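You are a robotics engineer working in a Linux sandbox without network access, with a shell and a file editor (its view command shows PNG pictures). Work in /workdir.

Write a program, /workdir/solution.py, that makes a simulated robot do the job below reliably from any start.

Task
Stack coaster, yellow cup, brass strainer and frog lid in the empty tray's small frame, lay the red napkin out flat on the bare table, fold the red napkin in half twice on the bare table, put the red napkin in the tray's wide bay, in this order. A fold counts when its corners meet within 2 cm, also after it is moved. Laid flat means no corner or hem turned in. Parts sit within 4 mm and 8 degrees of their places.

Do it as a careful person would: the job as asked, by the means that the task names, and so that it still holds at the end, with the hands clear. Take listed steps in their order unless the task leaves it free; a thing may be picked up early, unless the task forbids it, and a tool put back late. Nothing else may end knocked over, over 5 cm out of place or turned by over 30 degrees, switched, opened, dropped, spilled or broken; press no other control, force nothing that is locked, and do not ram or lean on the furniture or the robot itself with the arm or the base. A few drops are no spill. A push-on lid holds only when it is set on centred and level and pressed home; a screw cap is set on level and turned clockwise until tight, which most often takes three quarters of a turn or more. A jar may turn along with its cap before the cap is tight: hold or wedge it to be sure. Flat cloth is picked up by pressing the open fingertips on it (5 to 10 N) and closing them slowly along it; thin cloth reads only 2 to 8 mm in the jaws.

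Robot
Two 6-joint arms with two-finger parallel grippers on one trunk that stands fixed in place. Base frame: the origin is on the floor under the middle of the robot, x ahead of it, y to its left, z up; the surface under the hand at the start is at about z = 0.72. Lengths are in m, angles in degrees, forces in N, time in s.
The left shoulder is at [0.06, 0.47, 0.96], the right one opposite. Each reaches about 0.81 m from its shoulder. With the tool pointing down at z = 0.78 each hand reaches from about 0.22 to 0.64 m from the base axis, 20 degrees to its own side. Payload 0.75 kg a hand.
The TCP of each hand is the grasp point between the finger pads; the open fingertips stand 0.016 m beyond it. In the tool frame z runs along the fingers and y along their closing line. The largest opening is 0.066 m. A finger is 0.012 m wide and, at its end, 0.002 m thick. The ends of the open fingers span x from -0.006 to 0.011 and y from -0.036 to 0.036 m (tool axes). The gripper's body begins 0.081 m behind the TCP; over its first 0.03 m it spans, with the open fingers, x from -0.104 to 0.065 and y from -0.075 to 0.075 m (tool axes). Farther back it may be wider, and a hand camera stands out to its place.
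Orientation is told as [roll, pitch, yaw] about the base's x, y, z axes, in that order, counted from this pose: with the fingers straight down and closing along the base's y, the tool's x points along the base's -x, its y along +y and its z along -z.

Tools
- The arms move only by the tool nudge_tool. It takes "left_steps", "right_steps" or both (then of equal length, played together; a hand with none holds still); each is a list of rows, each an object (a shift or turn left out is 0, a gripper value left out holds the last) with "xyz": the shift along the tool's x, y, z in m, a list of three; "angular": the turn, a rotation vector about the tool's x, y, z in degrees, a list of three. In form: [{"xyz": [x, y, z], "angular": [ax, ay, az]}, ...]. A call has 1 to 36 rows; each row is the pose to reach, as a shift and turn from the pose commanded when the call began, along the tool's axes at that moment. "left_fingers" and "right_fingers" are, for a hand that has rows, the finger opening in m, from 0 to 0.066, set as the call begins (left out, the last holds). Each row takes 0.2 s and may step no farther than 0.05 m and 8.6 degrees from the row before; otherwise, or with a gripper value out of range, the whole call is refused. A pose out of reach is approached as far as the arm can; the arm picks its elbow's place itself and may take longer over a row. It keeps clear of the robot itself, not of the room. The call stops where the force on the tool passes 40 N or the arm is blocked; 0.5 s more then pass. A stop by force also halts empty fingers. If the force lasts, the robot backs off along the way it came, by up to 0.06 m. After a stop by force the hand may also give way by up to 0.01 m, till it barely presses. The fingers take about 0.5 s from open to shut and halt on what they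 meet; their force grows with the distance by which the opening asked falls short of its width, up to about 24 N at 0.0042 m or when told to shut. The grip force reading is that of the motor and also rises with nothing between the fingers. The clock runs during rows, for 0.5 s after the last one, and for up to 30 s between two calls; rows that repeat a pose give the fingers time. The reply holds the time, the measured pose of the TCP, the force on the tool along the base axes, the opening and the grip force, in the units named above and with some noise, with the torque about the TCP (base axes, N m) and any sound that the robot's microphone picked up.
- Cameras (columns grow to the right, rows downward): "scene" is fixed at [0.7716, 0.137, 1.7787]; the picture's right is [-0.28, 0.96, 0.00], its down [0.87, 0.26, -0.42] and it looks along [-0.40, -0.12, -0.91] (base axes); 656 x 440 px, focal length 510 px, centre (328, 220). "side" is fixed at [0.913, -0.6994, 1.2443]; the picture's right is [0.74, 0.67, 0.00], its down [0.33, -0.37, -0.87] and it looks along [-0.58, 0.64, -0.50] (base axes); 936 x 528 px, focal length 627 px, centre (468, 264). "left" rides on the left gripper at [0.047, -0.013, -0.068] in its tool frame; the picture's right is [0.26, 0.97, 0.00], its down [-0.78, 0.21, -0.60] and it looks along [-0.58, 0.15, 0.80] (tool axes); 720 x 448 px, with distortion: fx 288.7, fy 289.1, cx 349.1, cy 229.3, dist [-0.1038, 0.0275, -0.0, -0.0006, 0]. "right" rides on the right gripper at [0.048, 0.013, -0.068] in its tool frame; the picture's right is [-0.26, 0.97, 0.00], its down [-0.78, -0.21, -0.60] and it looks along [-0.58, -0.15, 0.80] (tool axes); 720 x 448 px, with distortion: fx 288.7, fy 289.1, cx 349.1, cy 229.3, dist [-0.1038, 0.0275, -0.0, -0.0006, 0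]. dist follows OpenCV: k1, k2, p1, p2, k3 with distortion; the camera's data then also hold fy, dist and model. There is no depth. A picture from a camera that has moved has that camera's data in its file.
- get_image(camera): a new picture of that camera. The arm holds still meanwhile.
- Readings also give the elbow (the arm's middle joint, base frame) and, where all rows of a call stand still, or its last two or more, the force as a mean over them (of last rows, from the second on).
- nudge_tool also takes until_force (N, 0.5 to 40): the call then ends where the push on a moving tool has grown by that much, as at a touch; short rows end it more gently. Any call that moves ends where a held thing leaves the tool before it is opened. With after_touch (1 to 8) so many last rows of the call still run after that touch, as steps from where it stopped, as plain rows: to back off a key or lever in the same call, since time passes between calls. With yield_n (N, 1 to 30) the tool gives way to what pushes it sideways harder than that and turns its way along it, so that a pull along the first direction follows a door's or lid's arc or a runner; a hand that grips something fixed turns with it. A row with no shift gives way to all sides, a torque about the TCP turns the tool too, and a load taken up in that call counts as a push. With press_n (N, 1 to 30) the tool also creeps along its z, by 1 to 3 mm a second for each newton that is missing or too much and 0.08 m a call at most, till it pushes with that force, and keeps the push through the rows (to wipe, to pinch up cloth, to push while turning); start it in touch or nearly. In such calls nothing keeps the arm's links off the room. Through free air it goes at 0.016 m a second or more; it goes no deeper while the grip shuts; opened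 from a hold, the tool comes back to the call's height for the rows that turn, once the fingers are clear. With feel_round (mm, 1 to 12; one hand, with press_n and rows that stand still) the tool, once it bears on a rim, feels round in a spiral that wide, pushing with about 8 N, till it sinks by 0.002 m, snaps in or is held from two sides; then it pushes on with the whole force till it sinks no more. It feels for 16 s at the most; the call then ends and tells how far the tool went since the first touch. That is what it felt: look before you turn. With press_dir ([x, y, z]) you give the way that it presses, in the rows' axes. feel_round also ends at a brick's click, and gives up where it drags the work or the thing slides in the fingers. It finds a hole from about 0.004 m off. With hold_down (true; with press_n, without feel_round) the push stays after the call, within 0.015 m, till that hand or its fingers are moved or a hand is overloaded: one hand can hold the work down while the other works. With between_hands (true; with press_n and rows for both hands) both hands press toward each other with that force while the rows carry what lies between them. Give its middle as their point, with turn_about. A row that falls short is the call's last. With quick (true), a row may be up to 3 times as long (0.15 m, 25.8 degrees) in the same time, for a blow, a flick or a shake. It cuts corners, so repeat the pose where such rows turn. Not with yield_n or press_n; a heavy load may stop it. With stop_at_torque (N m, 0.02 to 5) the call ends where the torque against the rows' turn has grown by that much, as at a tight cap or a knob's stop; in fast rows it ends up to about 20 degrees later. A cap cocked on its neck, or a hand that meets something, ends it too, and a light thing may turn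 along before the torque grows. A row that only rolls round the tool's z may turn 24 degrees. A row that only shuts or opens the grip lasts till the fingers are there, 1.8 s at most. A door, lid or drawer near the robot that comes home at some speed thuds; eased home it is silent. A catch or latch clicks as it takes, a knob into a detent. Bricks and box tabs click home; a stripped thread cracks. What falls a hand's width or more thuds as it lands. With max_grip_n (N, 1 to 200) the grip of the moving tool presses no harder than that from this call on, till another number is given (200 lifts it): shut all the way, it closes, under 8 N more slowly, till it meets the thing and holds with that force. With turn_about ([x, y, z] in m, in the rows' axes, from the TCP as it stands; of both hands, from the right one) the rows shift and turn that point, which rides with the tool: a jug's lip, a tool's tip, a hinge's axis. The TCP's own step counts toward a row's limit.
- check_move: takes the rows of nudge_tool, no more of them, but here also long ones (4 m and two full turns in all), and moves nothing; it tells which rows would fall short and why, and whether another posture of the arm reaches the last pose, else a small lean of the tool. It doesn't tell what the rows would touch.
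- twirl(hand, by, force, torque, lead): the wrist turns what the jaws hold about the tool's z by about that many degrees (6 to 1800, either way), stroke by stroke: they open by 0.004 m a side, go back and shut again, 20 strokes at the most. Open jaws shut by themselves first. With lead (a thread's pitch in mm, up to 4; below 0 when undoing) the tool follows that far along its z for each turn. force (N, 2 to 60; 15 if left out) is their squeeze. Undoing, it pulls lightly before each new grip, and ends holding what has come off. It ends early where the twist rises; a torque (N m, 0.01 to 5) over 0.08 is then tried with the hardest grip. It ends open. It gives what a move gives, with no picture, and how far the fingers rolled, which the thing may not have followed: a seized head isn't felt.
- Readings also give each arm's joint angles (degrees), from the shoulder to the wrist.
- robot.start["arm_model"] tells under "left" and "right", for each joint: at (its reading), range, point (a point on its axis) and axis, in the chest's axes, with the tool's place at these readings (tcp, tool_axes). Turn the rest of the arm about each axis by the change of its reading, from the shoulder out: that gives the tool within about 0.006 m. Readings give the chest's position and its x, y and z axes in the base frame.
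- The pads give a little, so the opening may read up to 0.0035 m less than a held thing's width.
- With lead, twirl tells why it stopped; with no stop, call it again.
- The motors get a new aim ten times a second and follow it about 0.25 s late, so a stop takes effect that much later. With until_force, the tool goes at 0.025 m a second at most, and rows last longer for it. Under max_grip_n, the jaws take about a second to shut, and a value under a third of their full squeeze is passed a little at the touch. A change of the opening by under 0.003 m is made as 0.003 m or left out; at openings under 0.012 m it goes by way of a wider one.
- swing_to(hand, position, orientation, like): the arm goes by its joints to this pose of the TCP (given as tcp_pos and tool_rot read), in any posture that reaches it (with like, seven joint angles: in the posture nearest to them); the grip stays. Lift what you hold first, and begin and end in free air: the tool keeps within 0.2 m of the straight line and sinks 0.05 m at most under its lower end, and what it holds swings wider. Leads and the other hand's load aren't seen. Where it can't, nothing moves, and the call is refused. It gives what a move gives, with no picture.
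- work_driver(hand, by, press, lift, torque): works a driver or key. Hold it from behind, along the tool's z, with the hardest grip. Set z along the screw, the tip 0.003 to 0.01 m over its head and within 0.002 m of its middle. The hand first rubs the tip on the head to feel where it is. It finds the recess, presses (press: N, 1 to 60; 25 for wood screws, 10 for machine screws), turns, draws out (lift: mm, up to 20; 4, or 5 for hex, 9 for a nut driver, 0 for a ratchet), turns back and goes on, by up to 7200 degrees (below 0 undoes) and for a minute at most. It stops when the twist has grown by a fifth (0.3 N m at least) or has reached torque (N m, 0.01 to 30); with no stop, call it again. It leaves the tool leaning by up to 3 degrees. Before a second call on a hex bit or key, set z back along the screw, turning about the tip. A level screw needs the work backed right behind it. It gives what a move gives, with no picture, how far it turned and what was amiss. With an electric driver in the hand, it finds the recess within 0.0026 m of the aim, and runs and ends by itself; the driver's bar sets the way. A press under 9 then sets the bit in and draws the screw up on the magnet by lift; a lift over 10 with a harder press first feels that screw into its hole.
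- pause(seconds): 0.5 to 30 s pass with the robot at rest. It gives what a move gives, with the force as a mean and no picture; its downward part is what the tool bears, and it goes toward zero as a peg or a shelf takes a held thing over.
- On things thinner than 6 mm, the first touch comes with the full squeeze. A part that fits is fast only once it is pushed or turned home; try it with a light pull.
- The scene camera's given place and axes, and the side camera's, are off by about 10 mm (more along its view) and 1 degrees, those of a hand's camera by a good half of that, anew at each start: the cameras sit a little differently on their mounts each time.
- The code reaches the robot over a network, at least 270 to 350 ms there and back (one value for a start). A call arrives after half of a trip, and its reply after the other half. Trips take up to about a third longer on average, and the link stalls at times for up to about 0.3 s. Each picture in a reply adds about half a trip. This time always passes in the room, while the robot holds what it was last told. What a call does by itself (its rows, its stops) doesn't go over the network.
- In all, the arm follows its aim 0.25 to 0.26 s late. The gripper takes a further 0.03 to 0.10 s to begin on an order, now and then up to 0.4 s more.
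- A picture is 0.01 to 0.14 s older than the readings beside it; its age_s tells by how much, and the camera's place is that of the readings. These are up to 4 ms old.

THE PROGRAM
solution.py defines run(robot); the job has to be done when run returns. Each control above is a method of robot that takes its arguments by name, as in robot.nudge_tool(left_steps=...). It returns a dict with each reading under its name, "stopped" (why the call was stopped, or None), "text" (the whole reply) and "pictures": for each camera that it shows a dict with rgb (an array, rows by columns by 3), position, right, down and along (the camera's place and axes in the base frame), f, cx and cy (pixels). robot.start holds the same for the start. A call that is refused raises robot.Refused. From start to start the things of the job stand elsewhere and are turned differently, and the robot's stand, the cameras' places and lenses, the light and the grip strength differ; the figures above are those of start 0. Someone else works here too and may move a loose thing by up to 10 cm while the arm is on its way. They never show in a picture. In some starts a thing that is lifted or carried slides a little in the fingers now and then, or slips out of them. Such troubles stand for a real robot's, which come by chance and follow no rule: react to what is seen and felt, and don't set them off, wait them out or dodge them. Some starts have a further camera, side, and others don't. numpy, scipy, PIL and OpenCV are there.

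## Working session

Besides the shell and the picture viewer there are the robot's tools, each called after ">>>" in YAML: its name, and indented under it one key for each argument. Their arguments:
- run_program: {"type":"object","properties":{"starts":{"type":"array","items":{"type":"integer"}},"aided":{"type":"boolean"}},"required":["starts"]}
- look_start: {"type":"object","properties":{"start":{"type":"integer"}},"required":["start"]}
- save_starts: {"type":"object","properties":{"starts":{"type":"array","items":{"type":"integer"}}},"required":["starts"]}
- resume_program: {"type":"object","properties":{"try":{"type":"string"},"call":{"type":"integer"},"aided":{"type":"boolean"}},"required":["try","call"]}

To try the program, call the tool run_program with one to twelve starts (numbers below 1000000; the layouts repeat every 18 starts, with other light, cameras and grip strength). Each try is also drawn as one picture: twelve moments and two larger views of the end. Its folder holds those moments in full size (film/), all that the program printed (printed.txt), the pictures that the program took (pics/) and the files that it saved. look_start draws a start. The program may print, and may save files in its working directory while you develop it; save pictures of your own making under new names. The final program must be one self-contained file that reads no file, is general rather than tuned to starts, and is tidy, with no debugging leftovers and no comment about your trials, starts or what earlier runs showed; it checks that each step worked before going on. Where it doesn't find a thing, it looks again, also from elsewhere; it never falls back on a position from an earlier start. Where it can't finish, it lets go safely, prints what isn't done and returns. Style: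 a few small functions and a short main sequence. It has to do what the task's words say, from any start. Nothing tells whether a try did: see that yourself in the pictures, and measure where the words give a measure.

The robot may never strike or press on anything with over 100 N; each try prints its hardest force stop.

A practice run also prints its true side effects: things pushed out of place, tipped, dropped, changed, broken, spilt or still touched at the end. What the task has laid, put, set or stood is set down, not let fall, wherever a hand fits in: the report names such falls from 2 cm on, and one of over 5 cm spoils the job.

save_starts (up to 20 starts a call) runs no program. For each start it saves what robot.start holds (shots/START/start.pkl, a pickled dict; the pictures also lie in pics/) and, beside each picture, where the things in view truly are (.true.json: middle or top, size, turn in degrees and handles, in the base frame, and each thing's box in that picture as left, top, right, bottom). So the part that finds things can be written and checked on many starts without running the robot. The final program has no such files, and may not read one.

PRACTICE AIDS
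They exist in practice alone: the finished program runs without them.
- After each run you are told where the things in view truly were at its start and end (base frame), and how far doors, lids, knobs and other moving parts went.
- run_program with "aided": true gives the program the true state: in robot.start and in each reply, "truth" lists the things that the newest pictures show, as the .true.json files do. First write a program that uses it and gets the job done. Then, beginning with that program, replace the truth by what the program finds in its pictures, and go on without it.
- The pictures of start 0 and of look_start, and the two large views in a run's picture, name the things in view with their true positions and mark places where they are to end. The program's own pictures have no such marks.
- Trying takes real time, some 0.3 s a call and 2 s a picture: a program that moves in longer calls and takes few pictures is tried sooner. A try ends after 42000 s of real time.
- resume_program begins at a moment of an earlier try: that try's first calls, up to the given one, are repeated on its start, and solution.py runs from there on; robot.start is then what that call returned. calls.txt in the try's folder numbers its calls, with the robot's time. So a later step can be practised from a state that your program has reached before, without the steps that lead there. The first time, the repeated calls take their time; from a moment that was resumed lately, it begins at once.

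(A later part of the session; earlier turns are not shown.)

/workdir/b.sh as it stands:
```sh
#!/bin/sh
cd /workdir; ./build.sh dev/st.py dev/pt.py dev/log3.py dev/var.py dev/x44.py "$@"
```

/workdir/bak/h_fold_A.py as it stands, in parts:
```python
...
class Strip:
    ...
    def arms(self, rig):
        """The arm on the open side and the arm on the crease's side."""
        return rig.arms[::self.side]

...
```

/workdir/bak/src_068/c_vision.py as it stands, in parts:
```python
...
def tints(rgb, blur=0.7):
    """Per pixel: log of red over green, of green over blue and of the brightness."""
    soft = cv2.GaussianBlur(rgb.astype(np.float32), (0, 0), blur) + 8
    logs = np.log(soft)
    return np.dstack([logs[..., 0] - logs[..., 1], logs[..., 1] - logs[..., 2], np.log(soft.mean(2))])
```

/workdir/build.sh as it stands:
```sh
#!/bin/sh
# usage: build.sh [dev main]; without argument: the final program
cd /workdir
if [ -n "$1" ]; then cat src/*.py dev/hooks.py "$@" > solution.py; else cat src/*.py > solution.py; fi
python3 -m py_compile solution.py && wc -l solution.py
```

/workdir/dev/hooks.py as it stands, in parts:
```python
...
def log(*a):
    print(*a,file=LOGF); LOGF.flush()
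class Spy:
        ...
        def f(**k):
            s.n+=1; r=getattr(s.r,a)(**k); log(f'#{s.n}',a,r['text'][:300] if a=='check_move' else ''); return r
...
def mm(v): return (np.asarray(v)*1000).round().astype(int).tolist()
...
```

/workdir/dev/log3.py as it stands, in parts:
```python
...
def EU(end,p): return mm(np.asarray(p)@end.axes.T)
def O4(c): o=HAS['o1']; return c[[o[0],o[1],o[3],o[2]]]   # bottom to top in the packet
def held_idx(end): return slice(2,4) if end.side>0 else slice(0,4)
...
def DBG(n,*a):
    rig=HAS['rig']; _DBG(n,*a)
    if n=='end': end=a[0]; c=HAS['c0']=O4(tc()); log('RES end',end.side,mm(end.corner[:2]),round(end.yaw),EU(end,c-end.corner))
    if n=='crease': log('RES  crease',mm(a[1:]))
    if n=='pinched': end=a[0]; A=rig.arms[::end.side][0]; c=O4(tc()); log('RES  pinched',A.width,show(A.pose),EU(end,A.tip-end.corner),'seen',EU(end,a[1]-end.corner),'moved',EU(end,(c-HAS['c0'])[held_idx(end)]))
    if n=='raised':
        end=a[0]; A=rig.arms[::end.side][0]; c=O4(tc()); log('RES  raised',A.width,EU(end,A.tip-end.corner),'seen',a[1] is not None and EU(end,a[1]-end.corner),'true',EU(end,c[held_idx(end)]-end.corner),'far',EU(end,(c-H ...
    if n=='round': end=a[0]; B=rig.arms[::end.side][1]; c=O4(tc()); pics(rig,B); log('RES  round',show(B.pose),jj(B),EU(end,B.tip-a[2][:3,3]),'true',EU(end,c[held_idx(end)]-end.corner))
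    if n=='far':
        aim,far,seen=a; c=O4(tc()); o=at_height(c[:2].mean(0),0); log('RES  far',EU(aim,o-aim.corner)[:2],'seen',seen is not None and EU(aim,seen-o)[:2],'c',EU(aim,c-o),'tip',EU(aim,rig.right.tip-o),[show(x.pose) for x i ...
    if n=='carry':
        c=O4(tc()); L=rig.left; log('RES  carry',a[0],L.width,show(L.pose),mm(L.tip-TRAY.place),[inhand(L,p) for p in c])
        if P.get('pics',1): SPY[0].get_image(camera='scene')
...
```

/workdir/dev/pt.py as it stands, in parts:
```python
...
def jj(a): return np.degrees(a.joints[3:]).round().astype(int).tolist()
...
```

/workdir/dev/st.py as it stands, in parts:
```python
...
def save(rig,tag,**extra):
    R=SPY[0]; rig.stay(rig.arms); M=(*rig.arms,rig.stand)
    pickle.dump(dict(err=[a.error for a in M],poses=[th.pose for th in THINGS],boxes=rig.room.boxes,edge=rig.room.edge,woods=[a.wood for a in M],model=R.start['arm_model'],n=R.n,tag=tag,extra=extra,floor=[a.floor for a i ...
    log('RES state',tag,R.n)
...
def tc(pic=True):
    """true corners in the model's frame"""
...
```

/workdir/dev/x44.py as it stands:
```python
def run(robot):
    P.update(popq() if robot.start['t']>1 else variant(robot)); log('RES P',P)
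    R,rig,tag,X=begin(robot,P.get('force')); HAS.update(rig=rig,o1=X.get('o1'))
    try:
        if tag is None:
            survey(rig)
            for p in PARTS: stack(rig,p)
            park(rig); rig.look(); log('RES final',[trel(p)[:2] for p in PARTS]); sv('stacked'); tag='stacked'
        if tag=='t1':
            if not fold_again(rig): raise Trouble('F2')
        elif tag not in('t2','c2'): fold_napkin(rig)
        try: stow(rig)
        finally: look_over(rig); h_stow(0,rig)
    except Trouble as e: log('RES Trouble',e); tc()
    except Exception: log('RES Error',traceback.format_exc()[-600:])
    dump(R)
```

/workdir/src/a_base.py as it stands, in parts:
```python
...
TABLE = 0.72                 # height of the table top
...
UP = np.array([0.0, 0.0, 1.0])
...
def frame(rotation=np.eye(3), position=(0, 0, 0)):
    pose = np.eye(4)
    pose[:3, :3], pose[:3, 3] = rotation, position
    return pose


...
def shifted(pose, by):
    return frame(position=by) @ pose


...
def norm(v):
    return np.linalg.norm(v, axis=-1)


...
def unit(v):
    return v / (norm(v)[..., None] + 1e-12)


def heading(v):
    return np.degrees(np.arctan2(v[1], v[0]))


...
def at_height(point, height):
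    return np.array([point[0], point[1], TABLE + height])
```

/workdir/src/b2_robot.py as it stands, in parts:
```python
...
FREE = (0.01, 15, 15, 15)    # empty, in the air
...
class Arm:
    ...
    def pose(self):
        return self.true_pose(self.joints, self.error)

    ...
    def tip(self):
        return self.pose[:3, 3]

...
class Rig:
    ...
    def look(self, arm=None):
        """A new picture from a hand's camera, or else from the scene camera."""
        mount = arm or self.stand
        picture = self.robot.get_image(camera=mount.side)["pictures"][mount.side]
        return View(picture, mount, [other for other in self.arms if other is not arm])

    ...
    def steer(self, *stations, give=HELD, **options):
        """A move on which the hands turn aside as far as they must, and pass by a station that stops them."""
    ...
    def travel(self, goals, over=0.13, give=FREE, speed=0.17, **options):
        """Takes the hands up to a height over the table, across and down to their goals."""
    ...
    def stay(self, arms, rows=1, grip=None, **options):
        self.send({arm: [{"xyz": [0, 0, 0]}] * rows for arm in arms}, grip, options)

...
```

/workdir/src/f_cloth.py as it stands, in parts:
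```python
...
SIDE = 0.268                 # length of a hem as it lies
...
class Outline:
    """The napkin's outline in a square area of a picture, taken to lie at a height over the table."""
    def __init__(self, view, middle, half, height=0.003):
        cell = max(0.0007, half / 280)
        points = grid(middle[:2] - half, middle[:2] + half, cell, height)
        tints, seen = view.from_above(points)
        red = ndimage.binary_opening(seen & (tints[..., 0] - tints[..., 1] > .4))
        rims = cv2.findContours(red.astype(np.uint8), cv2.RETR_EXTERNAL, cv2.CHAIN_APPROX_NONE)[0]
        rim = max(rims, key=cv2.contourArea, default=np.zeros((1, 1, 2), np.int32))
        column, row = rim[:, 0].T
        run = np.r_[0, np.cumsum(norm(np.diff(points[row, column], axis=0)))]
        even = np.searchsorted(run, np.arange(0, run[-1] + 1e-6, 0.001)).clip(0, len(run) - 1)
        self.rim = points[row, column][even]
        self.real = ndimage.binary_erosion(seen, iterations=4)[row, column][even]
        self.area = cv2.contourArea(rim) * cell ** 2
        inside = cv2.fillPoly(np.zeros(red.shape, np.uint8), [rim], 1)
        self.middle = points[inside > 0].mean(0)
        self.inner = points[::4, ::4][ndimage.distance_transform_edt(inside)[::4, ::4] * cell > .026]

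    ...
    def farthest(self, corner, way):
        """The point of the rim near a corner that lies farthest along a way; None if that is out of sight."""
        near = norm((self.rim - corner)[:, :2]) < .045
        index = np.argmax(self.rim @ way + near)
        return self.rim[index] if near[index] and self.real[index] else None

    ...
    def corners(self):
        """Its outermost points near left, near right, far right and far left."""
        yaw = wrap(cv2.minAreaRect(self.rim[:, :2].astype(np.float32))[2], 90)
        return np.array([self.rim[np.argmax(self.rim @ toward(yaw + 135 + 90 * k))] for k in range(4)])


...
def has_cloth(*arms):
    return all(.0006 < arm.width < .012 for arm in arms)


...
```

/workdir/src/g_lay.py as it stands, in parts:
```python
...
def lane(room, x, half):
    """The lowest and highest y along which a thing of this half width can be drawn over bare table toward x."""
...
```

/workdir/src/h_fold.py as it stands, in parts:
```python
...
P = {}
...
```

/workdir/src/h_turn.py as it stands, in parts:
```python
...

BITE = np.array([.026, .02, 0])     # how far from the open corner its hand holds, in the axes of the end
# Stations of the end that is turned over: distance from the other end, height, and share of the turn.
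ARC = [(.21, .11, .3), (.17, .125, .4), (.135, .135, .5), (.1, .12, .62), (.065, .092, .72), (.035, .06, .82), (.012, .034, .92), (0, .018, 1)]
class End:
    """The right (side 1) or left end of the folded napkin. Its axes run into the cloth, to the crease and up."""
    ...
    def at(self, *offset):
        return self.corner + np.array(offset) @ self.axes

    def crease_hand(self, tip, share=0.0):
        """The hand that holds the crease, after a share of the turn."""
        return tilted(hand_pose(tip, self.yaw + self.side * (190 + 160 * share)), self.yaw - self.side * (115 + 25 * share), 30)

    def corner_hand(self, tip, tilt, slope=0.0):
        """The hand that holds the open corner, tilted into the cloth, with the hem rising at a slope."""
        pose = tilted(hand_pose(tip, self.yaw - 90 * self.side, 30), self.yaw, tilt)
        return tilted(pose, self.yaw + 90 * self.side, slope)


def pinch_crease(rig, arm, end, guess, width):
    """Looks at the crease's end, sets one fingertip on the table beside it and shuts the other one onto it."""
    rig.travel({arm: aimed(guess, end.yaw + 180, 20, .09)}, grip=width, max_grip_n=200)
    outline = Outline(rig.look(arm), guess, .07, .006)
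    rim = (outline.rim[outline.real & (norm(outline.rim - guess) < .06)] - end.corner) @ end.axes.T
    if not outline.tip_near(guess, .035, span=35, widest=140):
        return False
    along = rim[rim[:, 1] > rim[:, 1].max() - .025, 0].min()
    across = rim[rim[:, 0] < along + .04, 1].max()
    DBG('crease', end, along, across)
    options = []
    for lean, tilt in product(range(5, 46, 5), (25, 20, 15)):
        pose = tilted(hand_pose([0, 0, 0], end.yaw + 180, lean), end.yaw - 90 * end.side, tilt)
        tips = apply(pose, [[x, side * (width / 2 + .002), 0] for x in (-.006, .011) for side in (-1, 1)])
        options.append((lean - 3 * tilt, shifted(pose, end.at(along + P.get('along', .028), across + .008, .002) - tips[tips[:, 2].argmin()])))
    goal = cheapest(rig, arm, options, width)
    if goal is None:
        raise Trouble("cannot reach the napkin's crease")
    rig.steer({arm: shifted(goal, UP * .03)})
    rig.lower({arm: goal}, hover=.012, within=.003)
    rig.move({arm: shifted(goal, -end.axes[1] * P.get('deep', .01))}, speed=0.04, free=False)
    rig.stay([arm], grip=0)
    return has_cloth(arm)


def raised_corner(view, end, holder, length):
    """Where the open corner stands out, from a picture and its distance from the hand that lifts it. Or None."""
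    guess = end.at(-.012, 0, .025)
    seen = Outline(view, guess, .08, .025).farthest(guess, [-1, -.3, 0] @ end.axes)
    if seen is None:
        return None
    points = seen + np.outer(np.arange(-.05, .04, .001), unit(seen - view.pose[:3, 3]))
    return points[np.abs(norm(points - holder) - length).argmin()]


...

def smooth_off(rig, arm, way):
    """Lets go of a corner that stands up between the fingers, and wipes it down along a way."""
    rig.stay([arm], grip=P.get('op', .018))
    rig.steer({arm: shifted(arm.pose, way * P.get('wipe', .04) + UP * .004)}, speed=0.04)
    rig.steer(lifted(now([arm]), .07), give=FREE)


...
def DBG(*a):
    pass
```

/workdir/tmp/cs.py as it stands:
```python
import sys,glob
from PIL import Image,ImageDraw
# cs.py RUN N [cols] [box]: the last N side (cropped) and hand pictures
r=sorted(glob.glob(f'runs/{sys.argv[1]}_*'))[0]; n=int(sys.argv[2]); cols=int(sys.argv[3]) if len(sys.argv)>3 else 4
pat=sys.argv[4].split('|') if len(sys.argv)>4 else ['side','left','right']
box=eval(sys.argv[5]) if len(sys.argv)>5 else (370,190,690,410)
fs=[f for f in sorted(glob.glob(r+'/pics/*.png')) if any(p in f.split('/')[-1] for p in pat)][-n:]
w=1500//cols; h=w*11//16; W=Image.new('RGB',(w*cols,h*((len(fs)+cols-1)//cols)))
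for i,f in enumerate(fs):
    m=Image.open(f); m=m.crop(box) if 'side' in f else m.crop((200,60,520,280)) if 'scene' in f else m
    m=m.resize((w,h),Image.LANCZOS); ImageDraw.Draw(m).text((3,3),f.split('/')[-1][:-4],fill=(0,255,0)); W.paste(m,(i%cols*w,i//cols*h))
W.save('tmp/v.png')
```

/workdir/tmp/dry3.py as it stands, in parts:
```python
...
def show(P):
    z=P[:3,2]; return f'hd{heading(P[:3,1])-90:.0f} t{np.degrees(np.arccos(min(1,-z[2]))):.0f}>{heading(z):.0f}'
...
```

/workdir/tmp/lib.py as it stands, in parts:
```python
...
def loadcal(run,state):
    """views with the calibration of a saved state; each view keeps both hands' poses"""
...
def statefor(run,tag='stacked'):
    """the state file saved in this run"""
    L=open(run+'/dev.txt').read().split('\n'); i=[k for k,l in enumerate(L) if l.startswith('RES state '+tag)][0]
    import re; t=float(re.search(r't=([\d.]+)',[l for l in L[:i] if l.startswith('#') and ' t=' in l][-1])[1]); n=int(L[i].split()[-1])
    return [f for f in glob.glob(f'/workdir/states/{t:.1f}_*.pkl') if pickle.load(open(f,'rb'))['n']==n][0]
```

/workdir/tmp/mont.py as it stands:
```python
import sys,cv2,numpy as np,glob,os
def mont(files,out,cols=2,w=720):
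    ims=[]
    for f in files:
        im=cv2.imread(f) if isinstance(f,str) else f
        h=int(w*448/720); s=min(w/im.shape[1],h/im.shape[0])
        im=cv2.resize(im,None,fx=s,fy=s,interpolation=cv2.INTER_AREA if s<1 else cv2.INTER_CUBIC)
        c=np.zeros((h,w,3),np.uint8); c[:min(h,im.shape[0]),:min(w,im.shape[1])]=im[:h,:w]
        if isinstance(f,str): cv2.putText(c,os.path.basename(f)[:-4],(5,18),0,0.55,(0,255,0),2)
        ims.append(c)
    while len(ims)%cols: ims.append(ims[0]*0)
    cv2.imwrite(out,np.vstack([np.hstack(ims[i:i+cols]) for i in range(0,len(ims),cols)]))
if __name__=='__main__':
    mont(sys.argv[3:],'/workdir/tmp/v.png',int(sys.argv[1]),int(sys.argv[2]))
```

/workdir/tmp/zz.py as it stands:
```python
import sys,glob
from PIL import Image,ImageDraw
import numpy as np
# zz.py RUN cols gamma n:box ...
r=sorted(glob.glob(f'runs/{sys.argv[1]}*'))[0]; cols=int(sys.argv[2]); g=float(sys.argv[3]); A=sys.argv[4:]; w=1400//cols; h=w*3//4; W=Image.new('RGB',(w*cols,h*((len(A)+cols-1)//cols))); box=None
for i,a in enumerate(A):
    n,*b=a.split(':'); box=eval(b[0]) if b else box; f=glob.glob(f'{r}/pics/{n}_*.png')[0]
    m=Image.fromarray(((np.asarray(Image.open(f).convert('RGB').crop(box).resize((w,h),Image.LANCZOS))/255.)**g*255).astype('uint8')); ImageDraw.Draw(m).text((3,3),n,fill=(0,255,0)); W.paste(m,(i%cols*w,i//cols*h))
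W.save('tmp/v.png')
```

```bash
cd /workdir && grep ^RES runs/193_*/dev.txt; python3 tmp/cs.py 193 40 6 "side|right|left"
```

```text
RES Q dict()
RES P {}
RES  overview 0.0361 [136, 291] 4 0.91 [133, 274, 126, 283] (0.5, 0.739)
RES end 1 [470, -70] 95 [[280, 8, 4], [285, -3, 12], [8, 0, 7], [2, 2, 3]]
RES  crease [-15, 132]
RES  pinched 0.002 hd-85 t27>-20 [-1, 112, 17] seen [-8, 6, 6] moved [[2, -1, 0], [1, -2, 0]]
RES  raised 0.002 [21, 61, 122] seen [5, 13, 27] true [[-1, 3, 23], [-12, 6, 18]] far [[-14, 5, 0], [-15, 5, -2]]
RES  round hd-63 t54>97 [77, 47, 26] [1, 0, 0] true [[-3, 3, 26], [-13, 6, 20]]
RES  taken True [0.002, 0.002] [[-41, 14, -19], [-47, 1, -24]]
RES  far [14, -33] seen [-4, -6] c [[-2, 6, 4], [2, -6, 11], [-233, 31, 110], [-244, 30, 102]] tip [-208, 55, 86] ['hd-39 t49>-45', 'hd-5 t41>66'] [0.002, 0.0018]
RES  far [25, -26] seen [7, -13] c [[-3, 5, 4], [3, -5, 13], [-106, -3, 109], [-117, -6, 110]] tip [-95, 14, 71] ['hd33 t33>-42', 'hd2 t31>36'] [0.0022, 0.0018]
RES  far [27, -26] seen [3, -13] c [[-4, 5, 4], [3, -5, 13], [-53, -7, 84], [-64, -8, 87]] tip [-48, 12, 45] ['hd51 t35>-40', 'hd2 t26>29'] [0.0022, 0.0018]
RES  far [35, -27] seen False c [[-3, 5, 1], [4, -5, 4], [-24, -6, 57], [-34, -9, 61]] tip [-26, 12, 16] ['hd70 t31>-36', 'hd-2 t18>30'] [0.0023, 0.0018]
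RES  STRAIN 3.6 ['hd69 t30>-39']
RES  overview 0.0219 [160, 164] -7 0.83 [130, 159, 136, 142] (0.31, 0.741)
RES F2 False 3D 44 xy 44 [[-23, -10, 1], [-13, -5, 1], [16, 10, 1], [19, 5, 1]]
RES Trouble F2
```

View /workdir/tmp/v.png

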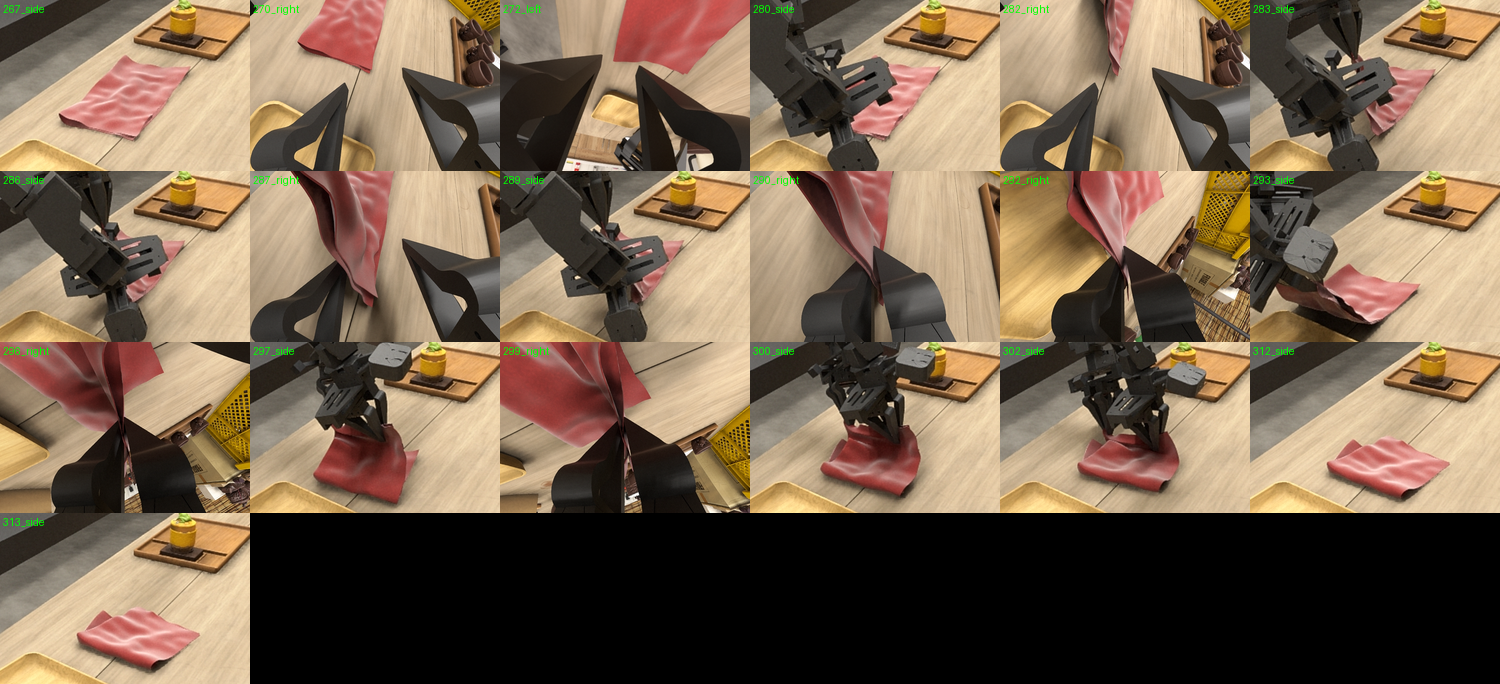

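```bash
cd /workdir && cat > tmp/t1.py <<'E'
from lib import *
run=glob.glob(f'runs/{sys.argv[1]}_*')[0]; st=[l.split()[2] for l in open(run+'/dev.txt') if l.startswith('state file')][0]
rig,V=loadcal(run,st); ims=[]
for v in V:
    n=int(v.f.split('/')[-1].split('_')[0])
    if str(n) in sys.argv[2:]:
        t=v.tints-v.mount.wood; im=v.rgb.copy(); m=(t[...,0]-t[...,1]>.4).astype(np.uint8)
        im=((im/255.)**.6*255).astype(np.uint8); cv2.drawContours(im,cv2.findContours(m,cv2.RETR_LIST,cv2.CHAIN_APPROX_NONE)[0],-1,(0,255,0),1); ims.append(im[0:400,180:540])
Image.fromarray(np.hstack(ims)).save('tmp/v.png')
E
python3 tmp/t1.py 193 270 282 287 296
```

```text
(no output)
```

View /workdir/tmp/v.png

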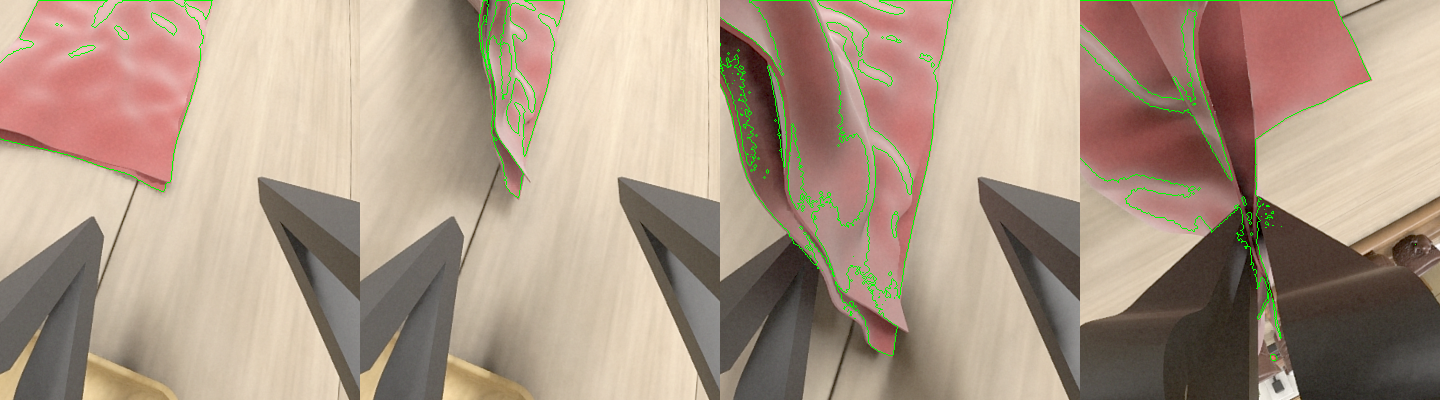

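```bash
cd /workdir && cat > tmp/t2.py <<'E'
from lib import *
run=glob.glob(f'runs/{sys.argv[1]}_*')[0]; st=[l.split()[2] for l in open(run+'/dev.txt') if l.startswith('state file')]
rig,V=loadcal(run,st[0] if st else statefor(run)); ims=[]
for v in V:
    n=int(v.f.split('/')[-1].split('_')[0])
    if str(n) in sys.argv[2:]:
        t=v.tints-v.mount.wood; r=t[...,0]-t[...,1]; im=np.zeros(v.rgb.shape,np.uint8)
        for lo,c in ((.08,(60,60,60)),(.15,(0,0,255)),(.22,(0,200,0)),(.3,(255,255,0)),(.4,(255,0,0))): im[r>lo]=c
        im[v.clear<1]//=2
        ims.append(im[0:400,180:540])
Image.fromarray(np.hstack(ims)).save('tmp/v.png')
E
python3 tmp/t2.py 193 270 282 287 296
```

```text
(no output)
```

View /workdir/tmp/v.png

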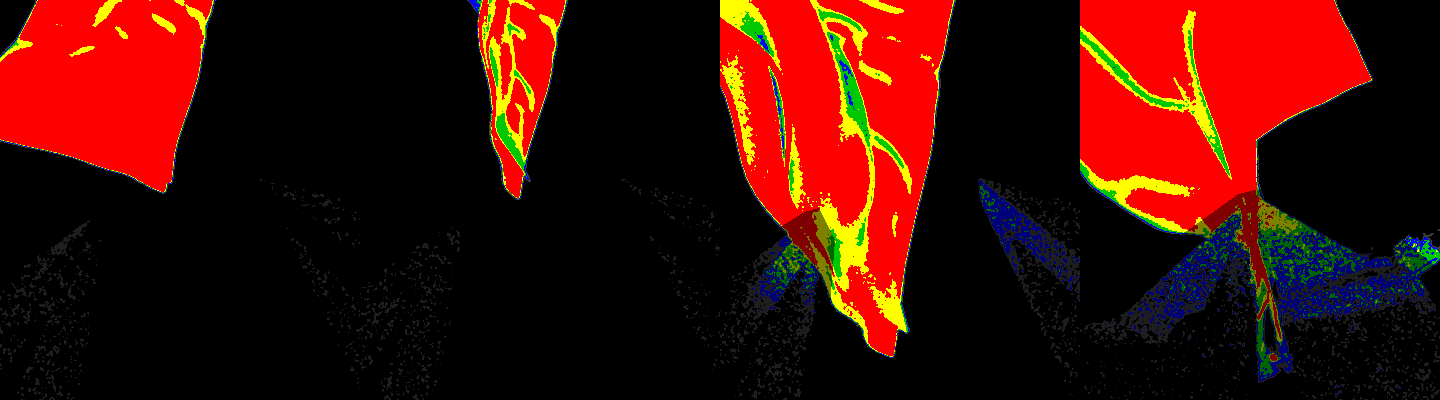

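```bash
cd /workdir && python3 - <<'E'
s=open('src/f_cloth.py').read()
s=s.replace("(tints[..., 0] - tints[..., 1] > .4))","(tints[..., 0] - tints[..., 1] > (.2 if isinstance(view.mount, Arm) else .4)))")
open('src/f_cloth.py','w').write(s)
s=open('src/h_turn.py').read()
i=s.index('def raised_corner'); j=s.index('def smooth_off')
s=s[:i]+'''def take_corner(rig, arm, end, holder, length):
    """Sights the raised open corner, which is a length from the holding hand, and shuts the fingers round it.

    Returns how far in from the corner they hold, in the axes of the end. Or None.
    """
    corner, rays = end.at(-.008, .003, .022), []
    for attempt in range(2):
        view = rig.look(arm)
        seen = Outline(view, corner, .07, corner[2] - TABLE).farthest(corner, -arm.pose[:3, 0])
        if seen is None and not rays:
            return None
        rays += [] if seen is None else [(seen, unit(seen - view.pose[:3, 3]))]
        corner = least_squares(lambda point: np.r_[np.ravel([np.cross(point - on, way) for on, way in rays]),
                                                   .3 * (norm(point - holder) - length)], corner).x
        hem = unit(holder - end.ear * end.axes[0] - corner)
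        axes = np.array([unit(np.cross(np.cross(hem, end.axes[0]), hem)), hem])
        goal = end.corner_hand(corner + BITE @ axes, 70, heading(end.axes[1:] @ hem))
        DBG('raised', end, corner)
        rig.steer(*[{arm: goal @ frame(position=-UP * back)} for back in (.05, 0)[attempt:]], give=(.001, 10, 10, 10), speed=0.05)
    DBG('round', end, corner, goal, axes)
    rig.stay([arm], grip=0)
    return axes @ (arm.tip - corner)


def take_end(rig, corners, side, width):
    """Takes an end of the folded napkin in both hands. Returns it, or None."""
    lifter, taker = rig.arms[::side]
    crease, corner = corners[[1, 2] if side > 0 else [0, 3]]
    end = End(corner, heading(side * np.array([1, -1, -1, 1]) @ corners), side)
    DBG('end', end)
    rig.travel({taker: end.corner_hand(end.at(-.05, 0, .085), 70, 55)}, grip=.06, max_grip_n=200)
    corner = Outline(rig.look(taker), corner, .07, .006).farthest(corner, [-1, -1, 0] @ end.axes)
    if corner is None or not pinch_crease(rig, lifter, end, crease, width):
        return None
    foot, length = at_height(lifter.tip, 0), norm(lifter.tip - corner) + .007
    DBG('pinched', end, corner)
    rig.steer(*[{lifter: end.crease_hand(foot + rise @ end.axes)} for rise in
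                P.get('lifts', ([.004, -.006, .04], [.012, -.02, .075], [.022, -.05, .125]))], speed=0.06)
    end.bite = take_corner(rig, taker, end, lifter.tip, length)
    end.span = norm((end.axes @ (lifter.tip - taker.tip))[1:])
    return end if end.bite is not None and has_cloth(*rig.arms) else None


def turn_over(rig, end, other):
    """Draws the strip along by its held end, turns that over like a page and lays it on the other end."""
    def hands(short, height, share):
        hem, ear = far.at(-short, end.bite[1], height), [np.cos(np.pi * share), 0, -np.sin(np.pi * share)] @ far.axes
        return {rig.left: far.crease_hand(hem + far.axes[1] * (end.span + P.get('span', 0)) + ear * end.ear, share),
                rig.right: far.corner_hand(hem + ear * end.bite[0], 60 - P.get('flip', 60) * share)}

    x = other[0]
    far = End([x, max(lane(rig.room, x - SIDE / 2, .01)[0] + SIDE / 2, P.get('ye', .01) + (x - .47) / 2)], 90, 1)
    rig.steer(hands(min(far.corner[1] - rig.right.tip[1] + .06, .21), .09, .15), hands(*ARC[0]), give=(.002, 15, 20, 15), speed=0.07)
    for way in (ARC[1:5], ARC[5:6], ARC[6:]):
        outline = Outline(rig.look(rig.right), far.at(0, .06, 0), .14, .008)
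        corner, crease = (outline.farthest(far.at(.01, across, 0), [1, way_, 0] @ far.axes) for across, way_ in ((0, -1), (SIDE / 2, 1)))
        DBG('far', far, corner, crease)
        if corner is not None:
            far = End(corner, far.yaw if crease is None or way is not ARC[1:5] else heading(crease - corner) - 90, 1)
        rig.steer(*[hands(*station) for station in way], give=(.002, 15, 20, 15), speed=0.06)
    DBG('far', far, None, None)
    rig.stay([rig.left], grip=.024)
    rig.steer({rig.left: shifted(rig.left.pose, [-.025, .01, .04])}, give=FREE, speed=0.06)
    smooth_off(rig, rig.right, far.axes[0])


'''+s[j:]
s=s.replace("BITE = np.array([.026, .02, 0])  ","BITE = np.array([.026, .02])  ")
s=s.replace('''    rig.stay([arm], grip=0)
    return has_cloth(arm)


def take_corner''','''    rig.stay([arm], grip=0)
    end.ear = (arm.tip - end.corner) @ end.axes[0] - along
    return has_cloth(arm)


def take_corner''')
s=s.replace('''    rig.stay([arm], grip=P.get('op', .018))
    rig.steer({arm: shifted(arm.pose, way * P.get('wipe', .04) + UP * .004)}, speed=0.04)
''','''    DBG('off', arm)
    rig.stay([arm], grip=P.get('op', .018))
    DBG('off', arm)
    rig.steer({arm: shifted(arm.pose, way * P.get('wipe', .04) + UP * .004)}, speed=0.04)
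    DBG('off', arm)
''')
open('src/h_turn.py','w').write(s)
s=open('dev/log3.py').read()
i=s.index("    if n=='round'"); j=s.index("    if n=='carry'")
s=s[:i]+'''    if n=='round': end=a[0]; B=rig.arms[::end.side][1]; c=O4(tc()); log('RES  round',show(B.pose),jj(B),EU(end,B.tip-a[2][:3,3]),'bite',mm(a[3]@(B.tip-a[1])),'true',mm((B.tip-c[held_idx(end)])@a[3].T),'ear',mm([end.ear]))
    if n=='far':
        aim,seen,cr=a; c=O4(tc()); o=at_height(c[:2].mean(0),0); log('RES  far',mm(o[:2]),'seen',seen is not None and EU(aim,seen-o)[:2],cr is not None and EU(aim,cr-o)[:2],'c',EU(aim,c-o),'tips',[EU(aim,x.tip-o) for x in rig.arms],[show(x.pose) for x in rig.arms],mm([x.width for x in rig.arms]))
    if n=='off': c=O4(tc()); o=at_height(c[:2].mean(0),0); log('RES  off',mm(o[:2]),mm(c-o),'tip',mm(a[0].tip-o))
'''+s[j:]
open('dev/log3.py','w').write(s)
E
echo "dict()" > dev/q.txt; ./b.sh
```

```text
2100 solution.py
```

>>> resume_program:
  try: "runs/167_start77"
  call: 225
  aided: true

```text
start 77: the program ran to its end; ended at 501 s after 54 calls; force stops 0; side effects: none; picture: runs/194_start77/film.png
truly, at the start (base frame, m): wooden coaster middle [0.535, 0.364, 0.728], turned 6.0 degrees; yellow guest cup middle [0.655, 0.22, 0.745], turned 102.0 degrees; brass strainer middle [0.438, 0.171, 0.736], turned 28.0 degrees; frog lid middle [0.332, 0.219, 0.737], turned -62.0 degrees; red napkin middle [0.416, -0.261, 0.738], its own corners [[0.35, -0.178, 0.749], [0.328, -0.314, 0.748], [0.483, -0.345, 0.725], [0.498, -0.195, 0.73]], 31% lying open; bare table top [0.493, 0.14, 0.72], turned -90.0 degrees; tray's wide bay top [0.385, 0.464, 0.726], turned -90.0 degrees; guest tray middle [0.385, 0.42, 0.728], turned -90.0 degrees; bamboo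 dish middle [0.419, -0.262, 0.731], turned -97.0 degrees; spare wooden slat middle [0.692, 0.485, 0.886], turned -90.0 degrees; white tea cup middle [0.702, 0.558, 0.872], turned 145.0 degrees; purple-banded tea cup middle [0.665, 0.635, 0.876], turned 171.0 degrees; white-rimmed tasting cup middle [0.795, 0.253, 0.754], turned -160.0 degrees
truly, at the end (base frame, m): wooden coaster middle [0.385, 0.326, 0.734], turned 90.0 degrees; yellow guest cup middle [0.386, 0.325, 0.765], turned 50.0 degrees; brass strainer middle [0.385, 0.324, 0.784], turned 41.0 degrees; frog lid middle [0.385, 0.323, 0.811], turned -25.0 degrees; red napkin middle [0.408, -0.031, 0.726], its own corners [[0.449, 0.055, 0.728], [0.44, 0.049, 0.721], [0.485, 0.028, 0.722], [0.484, 0.025, 0.721]], 28% lying open; bare table top [0.493, 0.14, 0.72], turned -90.0 degrees; tray's wide bay top [0.385, 0.464, 0.726], turned -90.0 degrees; bamboo dish middle [0.419, -0.262, 0.731], turned -97.0 degrees; guest tray middle [0.385, 0.42, 0.728], turned -90.0 degrees
```

```bash
cd /workdir && grep ^RES runs/194_*/dev.txt; python3 tmp/cs.py 194 40 6 "side"
```

```text
RES Q dict()
RES P {}
RES  overview 0.0361 [136, 291] 4 0.91 [133, 274, 126, 283] (0.5, 0.739)
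RES end 1 [470, -70] 95 [[280, 8, 4], [285, -3, 12], [8, 0, 7], [2, 2, 3]]
RES  crease [-16, 133]
RES  pinched 0.002 hd-85 t27>-19 [0, 115, 14] seen [-8, 5, 6] moved [[-1, 2, 0], [0, 0, 0]]
RES  raised 0.002 [24, 67, 120] seen [-20, 13, 25] true [[0, 7, 25], [-11, 10, 20]] far [[-13, 4, 0], [-14, 4, -2]]
RES  raised 0.002 [23, 67, 122] seen [-18, 13, 21] true [[-2, 8, 26], [-11, 12, 21]] far [[-15, 4, 0], [-16, 4, -2]]
RES  round hd-62 t52>95 [77, 45, 21] [1, -2, 0] bite [27, 19] true [[12, 13], [22, 18]] ear [16]
RES  taken True [0.002, 0.0022] [[-20, 6, -8], [-26, 3, -15]]
RES  far [451, 32] seen [-5, -6] False c [[-1, 6, 4], [2, -6, 12], [-231, 6, 100], [-240, 2, 102]] tips [[-230, 113, 106], [-225, 23, 87]] ['hd-40 t50>-47', 'hd-5 t41>66'] [2, 2]
RES  far [450, 33] seen [7, -11] False c [[-2, 5, 4], [2, -5, 14], [-111, 5, 106], [-118, 2, 112]] tips [[-84, 110, 101], [-107, 18, 88]] ['hd28 t33>-42', 'hd-1 t32>35'] [2, 2]
RES  far [450, 36] seen [3, -14] False c [[-3, 5, 4], [3, -5, 13], [-50, 0, 55], [-54, -4, 62]] tips [[-41, 108, 58], [-50, 13, 36]] ['hd52 t34>-42', 'hd1 t28>26'] [2, 2]
RES  far [445, 57] seen False False c [[-3, 5, 2], [3, -5, 8], [-44, -12, 32], [-48, -13, 39]] tips [[-35, 101, 22], [-42, 3, 15]] ['hd79 t28>-42', 'hd-9 t22>32'] [2, 2]
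RES  off [444, 57] [[-5, -3, 3], [5, 3, 12], [32, -58, 34], [35, -62, 40]] tip [18, -55, 17]
RES  off [444, 56] [[-5, -3, 3], [5, 2, 11], [32, -48, 34], [31, -48, 41]] tip [18, -53, 17]
RES  STRAIN 5.0 ['hd-10 t24>31']
RES  off [444, 57] [[-5, -3, 1], [5, 3, 8], [39, -27, 1], [40, -24, 2]] tip [37, -25, 26]
RES  STRAIN 5.1 ['hd-12 t26>31']
RES  overview 0.02 [150, 167] 4 0.8 [163, 117, 136, 121] (0.28, 0.744)
RES F2 False 3D 50 xy 50 [[-24, 10, 1], [-15, 16, 8], [20, -14, 1], [21, -11, 2]]
RES Trouble F2
```

View /workdir/tmp/v.png

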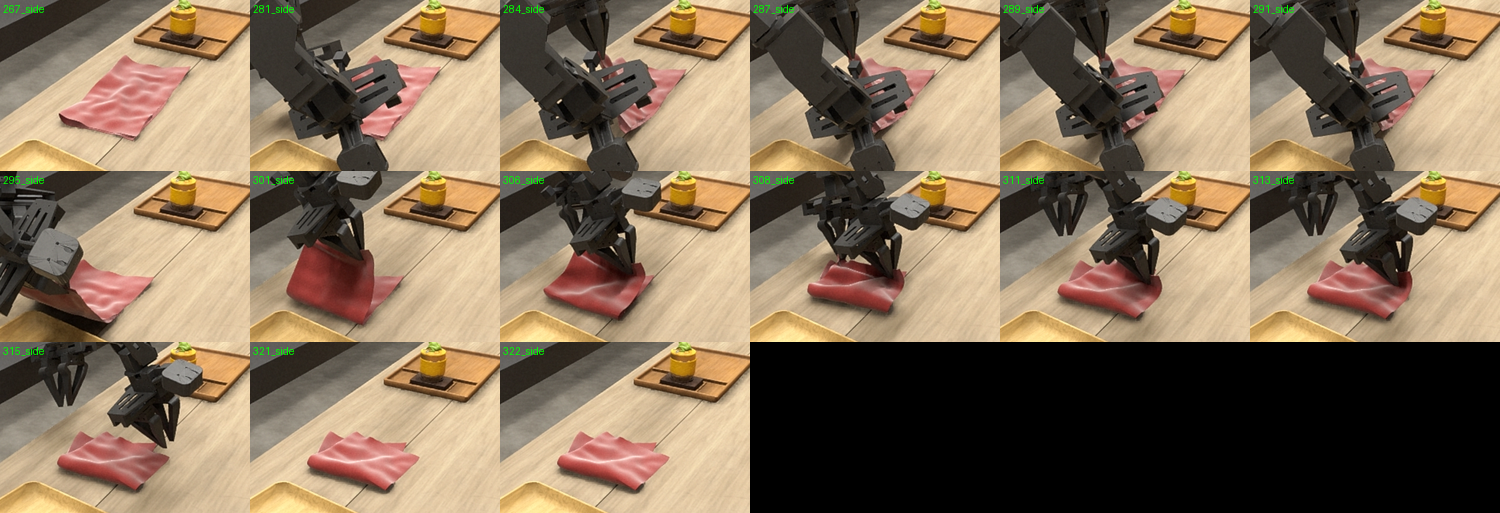

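```bash
cd /workdir && grep -n "RES  far" runs/194_start77/dev.txt | tail -2 | cut -c1-20; awk 'NR>=86 && NR<=112' runs/194_start77/dev.txt | cut -c1-330; python3 tmp/zz.py 194 3 .8 306:330,60,730,360 308 311
```

```text
87:RES  far [450, 36
93:RES  far [445, 57
#264 pic {'camera': 'side'}
RES  far [450, 36] seen [3, -14] False c [[-3, 5, 4], [3, -5, 13], [-50, 0, 55], [-54, -4, 62]] tips [[-41, 108, 58], [-50, 13, 36]] ['hd52 t34>-42', 'hd1 t28>26'] [2, 2]
   ease 1.0 ['hd79 t27>-42', 'hd-10 t22>32']
#265 t=478.2 rt=149 8 {} l:[0.3433, 0.0275, 0.7542][-22.8, 14.1, 77.4] F[4.6, -0.2, 1.5] w0.0023 r:[0.4339, 0.0182, 0.7501][16.2, -17.0, -13.1] F[-14.5, -12.9, 2.3] w0.002  
   miss l [ 2.6 -1.4  3.3]
   miss r [-3.   2.  -2.6]
#266 pic {'camera': 'side'}
RES  far [445, 57] seen False False c [[-3, 5, 2], [3, -5, 8], [-44, -12, 32], [-48, -13, 39]] tips [[-35, 101, 22], [-42, 3, 15]] ['hd79 t28>-42', 'hd-9 t22>32'] [2, 2]
#267 t=479.9 rt=157 1 {'left_fingers': 0.024} l:[0.3291, 0.0203, 0.7529][-22.5, 14.0, 75.8] F[-0.7, -0.4, 2.1] w0.0245  ['left_mean force: [0.98, -0.18, 1.8]', 'right_mean force: [-8.46, -9.79, 2.93]']
   ease 1.1 ['hd77 t27>-45']
#268 t=481.9 rt=164 6 {} l:[0.2885, 0.0262, 0.7887][-21.6, 13.9, 73.9] F[4.1, -7.4, -5.5] w0.0245  
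   miss l [-15.6  -3.6  -4.4]
#269 pic {'camera': 'side'}
RES  off [444, 57] [[-5, -3, 3], [5, 3, 12], [32, -58, 34], [35, -62, 40]] tip [18, -55, 17]
#270 t=483.6 rt=170 1 {'right_fingers': 0.018} r:[0.4543, 0.0066, 0.7523][16.9, -17.3, -15.3] F[0.9, 0.0, 1.4] w0.018  ['left_mean force: [3.09, -6.95, -5.8]', 'right_mean force: [-1.77, -2.26, 1.71]']
#271 pic {'camera': 'side'}
RES  off [444, 56] [[-5, -3, 3], [5, 2, 11], [32, -48, 34], [31, -48, 41]] tip [18, -53, 17]
RES  STRAIN 5.0 ['hd-10 t24>31']
#272 t=486.1 rt=177 6 {} r:[0.4731, 0.0349, 0.7609][19.1, -18.7, -17.5] F[-9.4, -13.5, 2.7] w0.018  
   miss r [ 19.2 -11.4   4.4]
#273 pic {'camera': 'side'}
RES  off [444, 57] [[-5, -3, 1], [5, 3, 8], [39, -27, 1], [40, -24, 2]] tip [37, -25, 26]
RES  STRAIN 5.1 ['hd-12 t26>31']
#274 t=488.3 rt=179 4 {} r:[0.4729, 0.0344, 0.8234][19.3, -19.3, -17.5] F[2.2, 3.1, -5.1] w0.018  
   miss r [-0.1  0.3 -7.5]
   ease 0.4 ['hd-70 t0>0', 'hd70 t0>126']
#275 t=494.6 rt=183 27 {'left_fingers': 0.066, 'right_fingers': 0.066} l:[0.22, 0.1262, 0.9354][-12.1, 7.7, -3.2] F[4.8, -6.6, -2.1] w0.0655 r:[0.3031, -0.1077, 0.9326][7.4, -11.2, 31.1] F[6.1, 8.5, -2.3] w0.0655  
```

View /workdir/tmp/v.png

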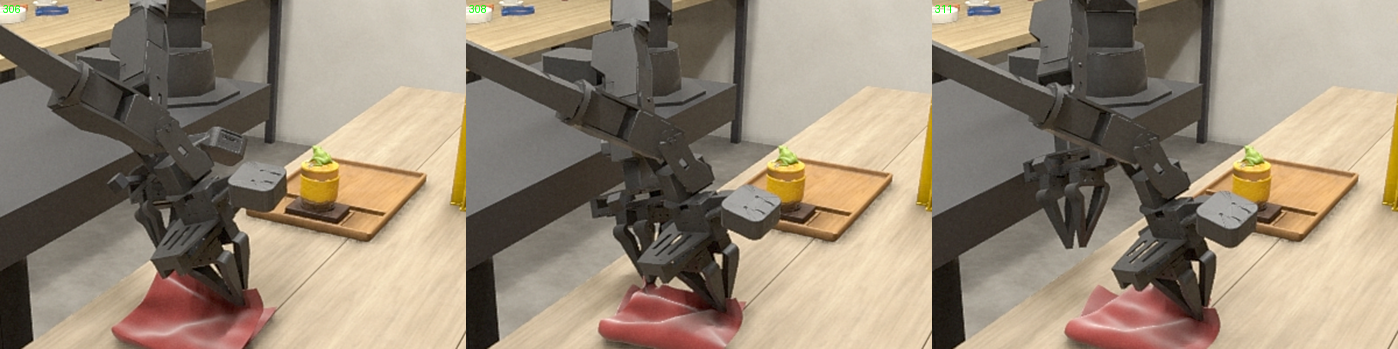

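```bash
cd /workdir; python3 - <<'E'
s=open('src/h_turn.py').read()
i=s.index("    for way in (ARC[1:5]"); j=s.index("    rig.stay([rig.left], grip=.024)")
s=s[:i]+'''    for way in (ARC[1:5], ARC[5:7], ARC[7:]):
        corner = Outline(rig.look(rig.right), far.corner, .08, .008).farthest(far.at(.005, 0, 0), [1, -1, 0] @ far.axes)
        DBG('far', far, corner, None)
        far = far if corner is None else End(corner, far.yaw, 1)
        rig.steer(*[hands(*station) for station in way], give=(.002, 15, 20, 15), speed=0.06)
    DBG('far', far, None, None)
'''+s[j:]
s=s.replace("P.get('span', 0)","P.get('span', -.008)")
import re
s=re.sub(r"ARC = .*\n","ARC = [(.21, .11, .3), (.175, .13, .42), (.139, .138, .5), (.09, .133, .61), (.057, .117, .69), (.03, .092, .78),\n       (.01, .055, .89), (0, .018, 1)]\n",s)
open('src/h_turn.py','w').write(s)
E
echo "dict()" > dev/q.txt; ./b.sh
```

```text
2099 solution.py
```

>>> resume_program:
  try: "runs/167_start77"
  call: 225
  aided: true

```text
start 77: the program ran to its end; ended at 586 s after 114 calls; force stops 0; side effects: none; picture: runs/195_start77/film.png
truly, at the start (base frame, m): wooden coaster middle [0.535, 0.364, 0.728], turned 6.0 degrees; yellow guest cup middle [0.655, 0.22, 0.745], turned 102.0 degrees; brass strainer middle [0.438, 0.171, 0.736], turned 28.0 degrees; frog lid middle [0.332, 0.219, 0.737], turned -62.0 degrees; red napkin middle [0.416, -0.261, 0.738], its own corners [[0.35, -0.178, 0.749], [0.328, -0.314, 0.748], [0.483, -0.345, 0.725], [0.498, -0.195, 0.73]], 31% lying open; bare table top [0.493, 0.14, 0.72], turned -90.0 degrees; tray's wide bay top [0.385, 0.464, 0.726], turned -90.0 degrees; guest tray middle [0.385, 0.42, 0.728], turned -90.0 degrees;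 bamboo dish middle [0.419, -0.262, 0.731], turned -97.0 degrees; spare wooden slat middle [0.692, 0.485, 0.886], turned -90.0 degrees; white tea cup middle [0.702, 0.558, 0.872], turned 145.0 degrees; purple-banded tea cup middle [0.665, 0.635, 0.876], turned 171.0 degrees; white-rimmed tasting cup middle [0.795, 0.253, 0.754], turned -160.0 degrees
truly, at the end (base frame, m): wooden coaster middle [0.385, 0.326, 0.734], turned 90.0 degrees; yellow guest cup middle [0.386, 0.325, 0.765], turned 50.0 degrees; brass strainer middle [0.385, 0.324, 0.784], turned 41.0 degrees; frog lid middle [0.385, 0.323, 0.811], turned -25.0 degrees; red napkin middle [0.35, 0.487, 0.735], its own corners [[0.256, 0.429, 0.726], [0.271, 0.461, 0.721], [0.451, 0.399, 0.729], [0.455, 0.391, 0.727]], 39% lying open; bare table top [0.493, 0.14, 0.72], turned -90.0 degrees; tray's wide bay top [0.385, 0.464, 0.726], turned -90.0 degrees; bamboo dish middle [0.419, -0.262, 0.731], turned -97.0 degrees; guest tray middle [0.385, 0.42, 0.728], turned -90.0 degrees
```

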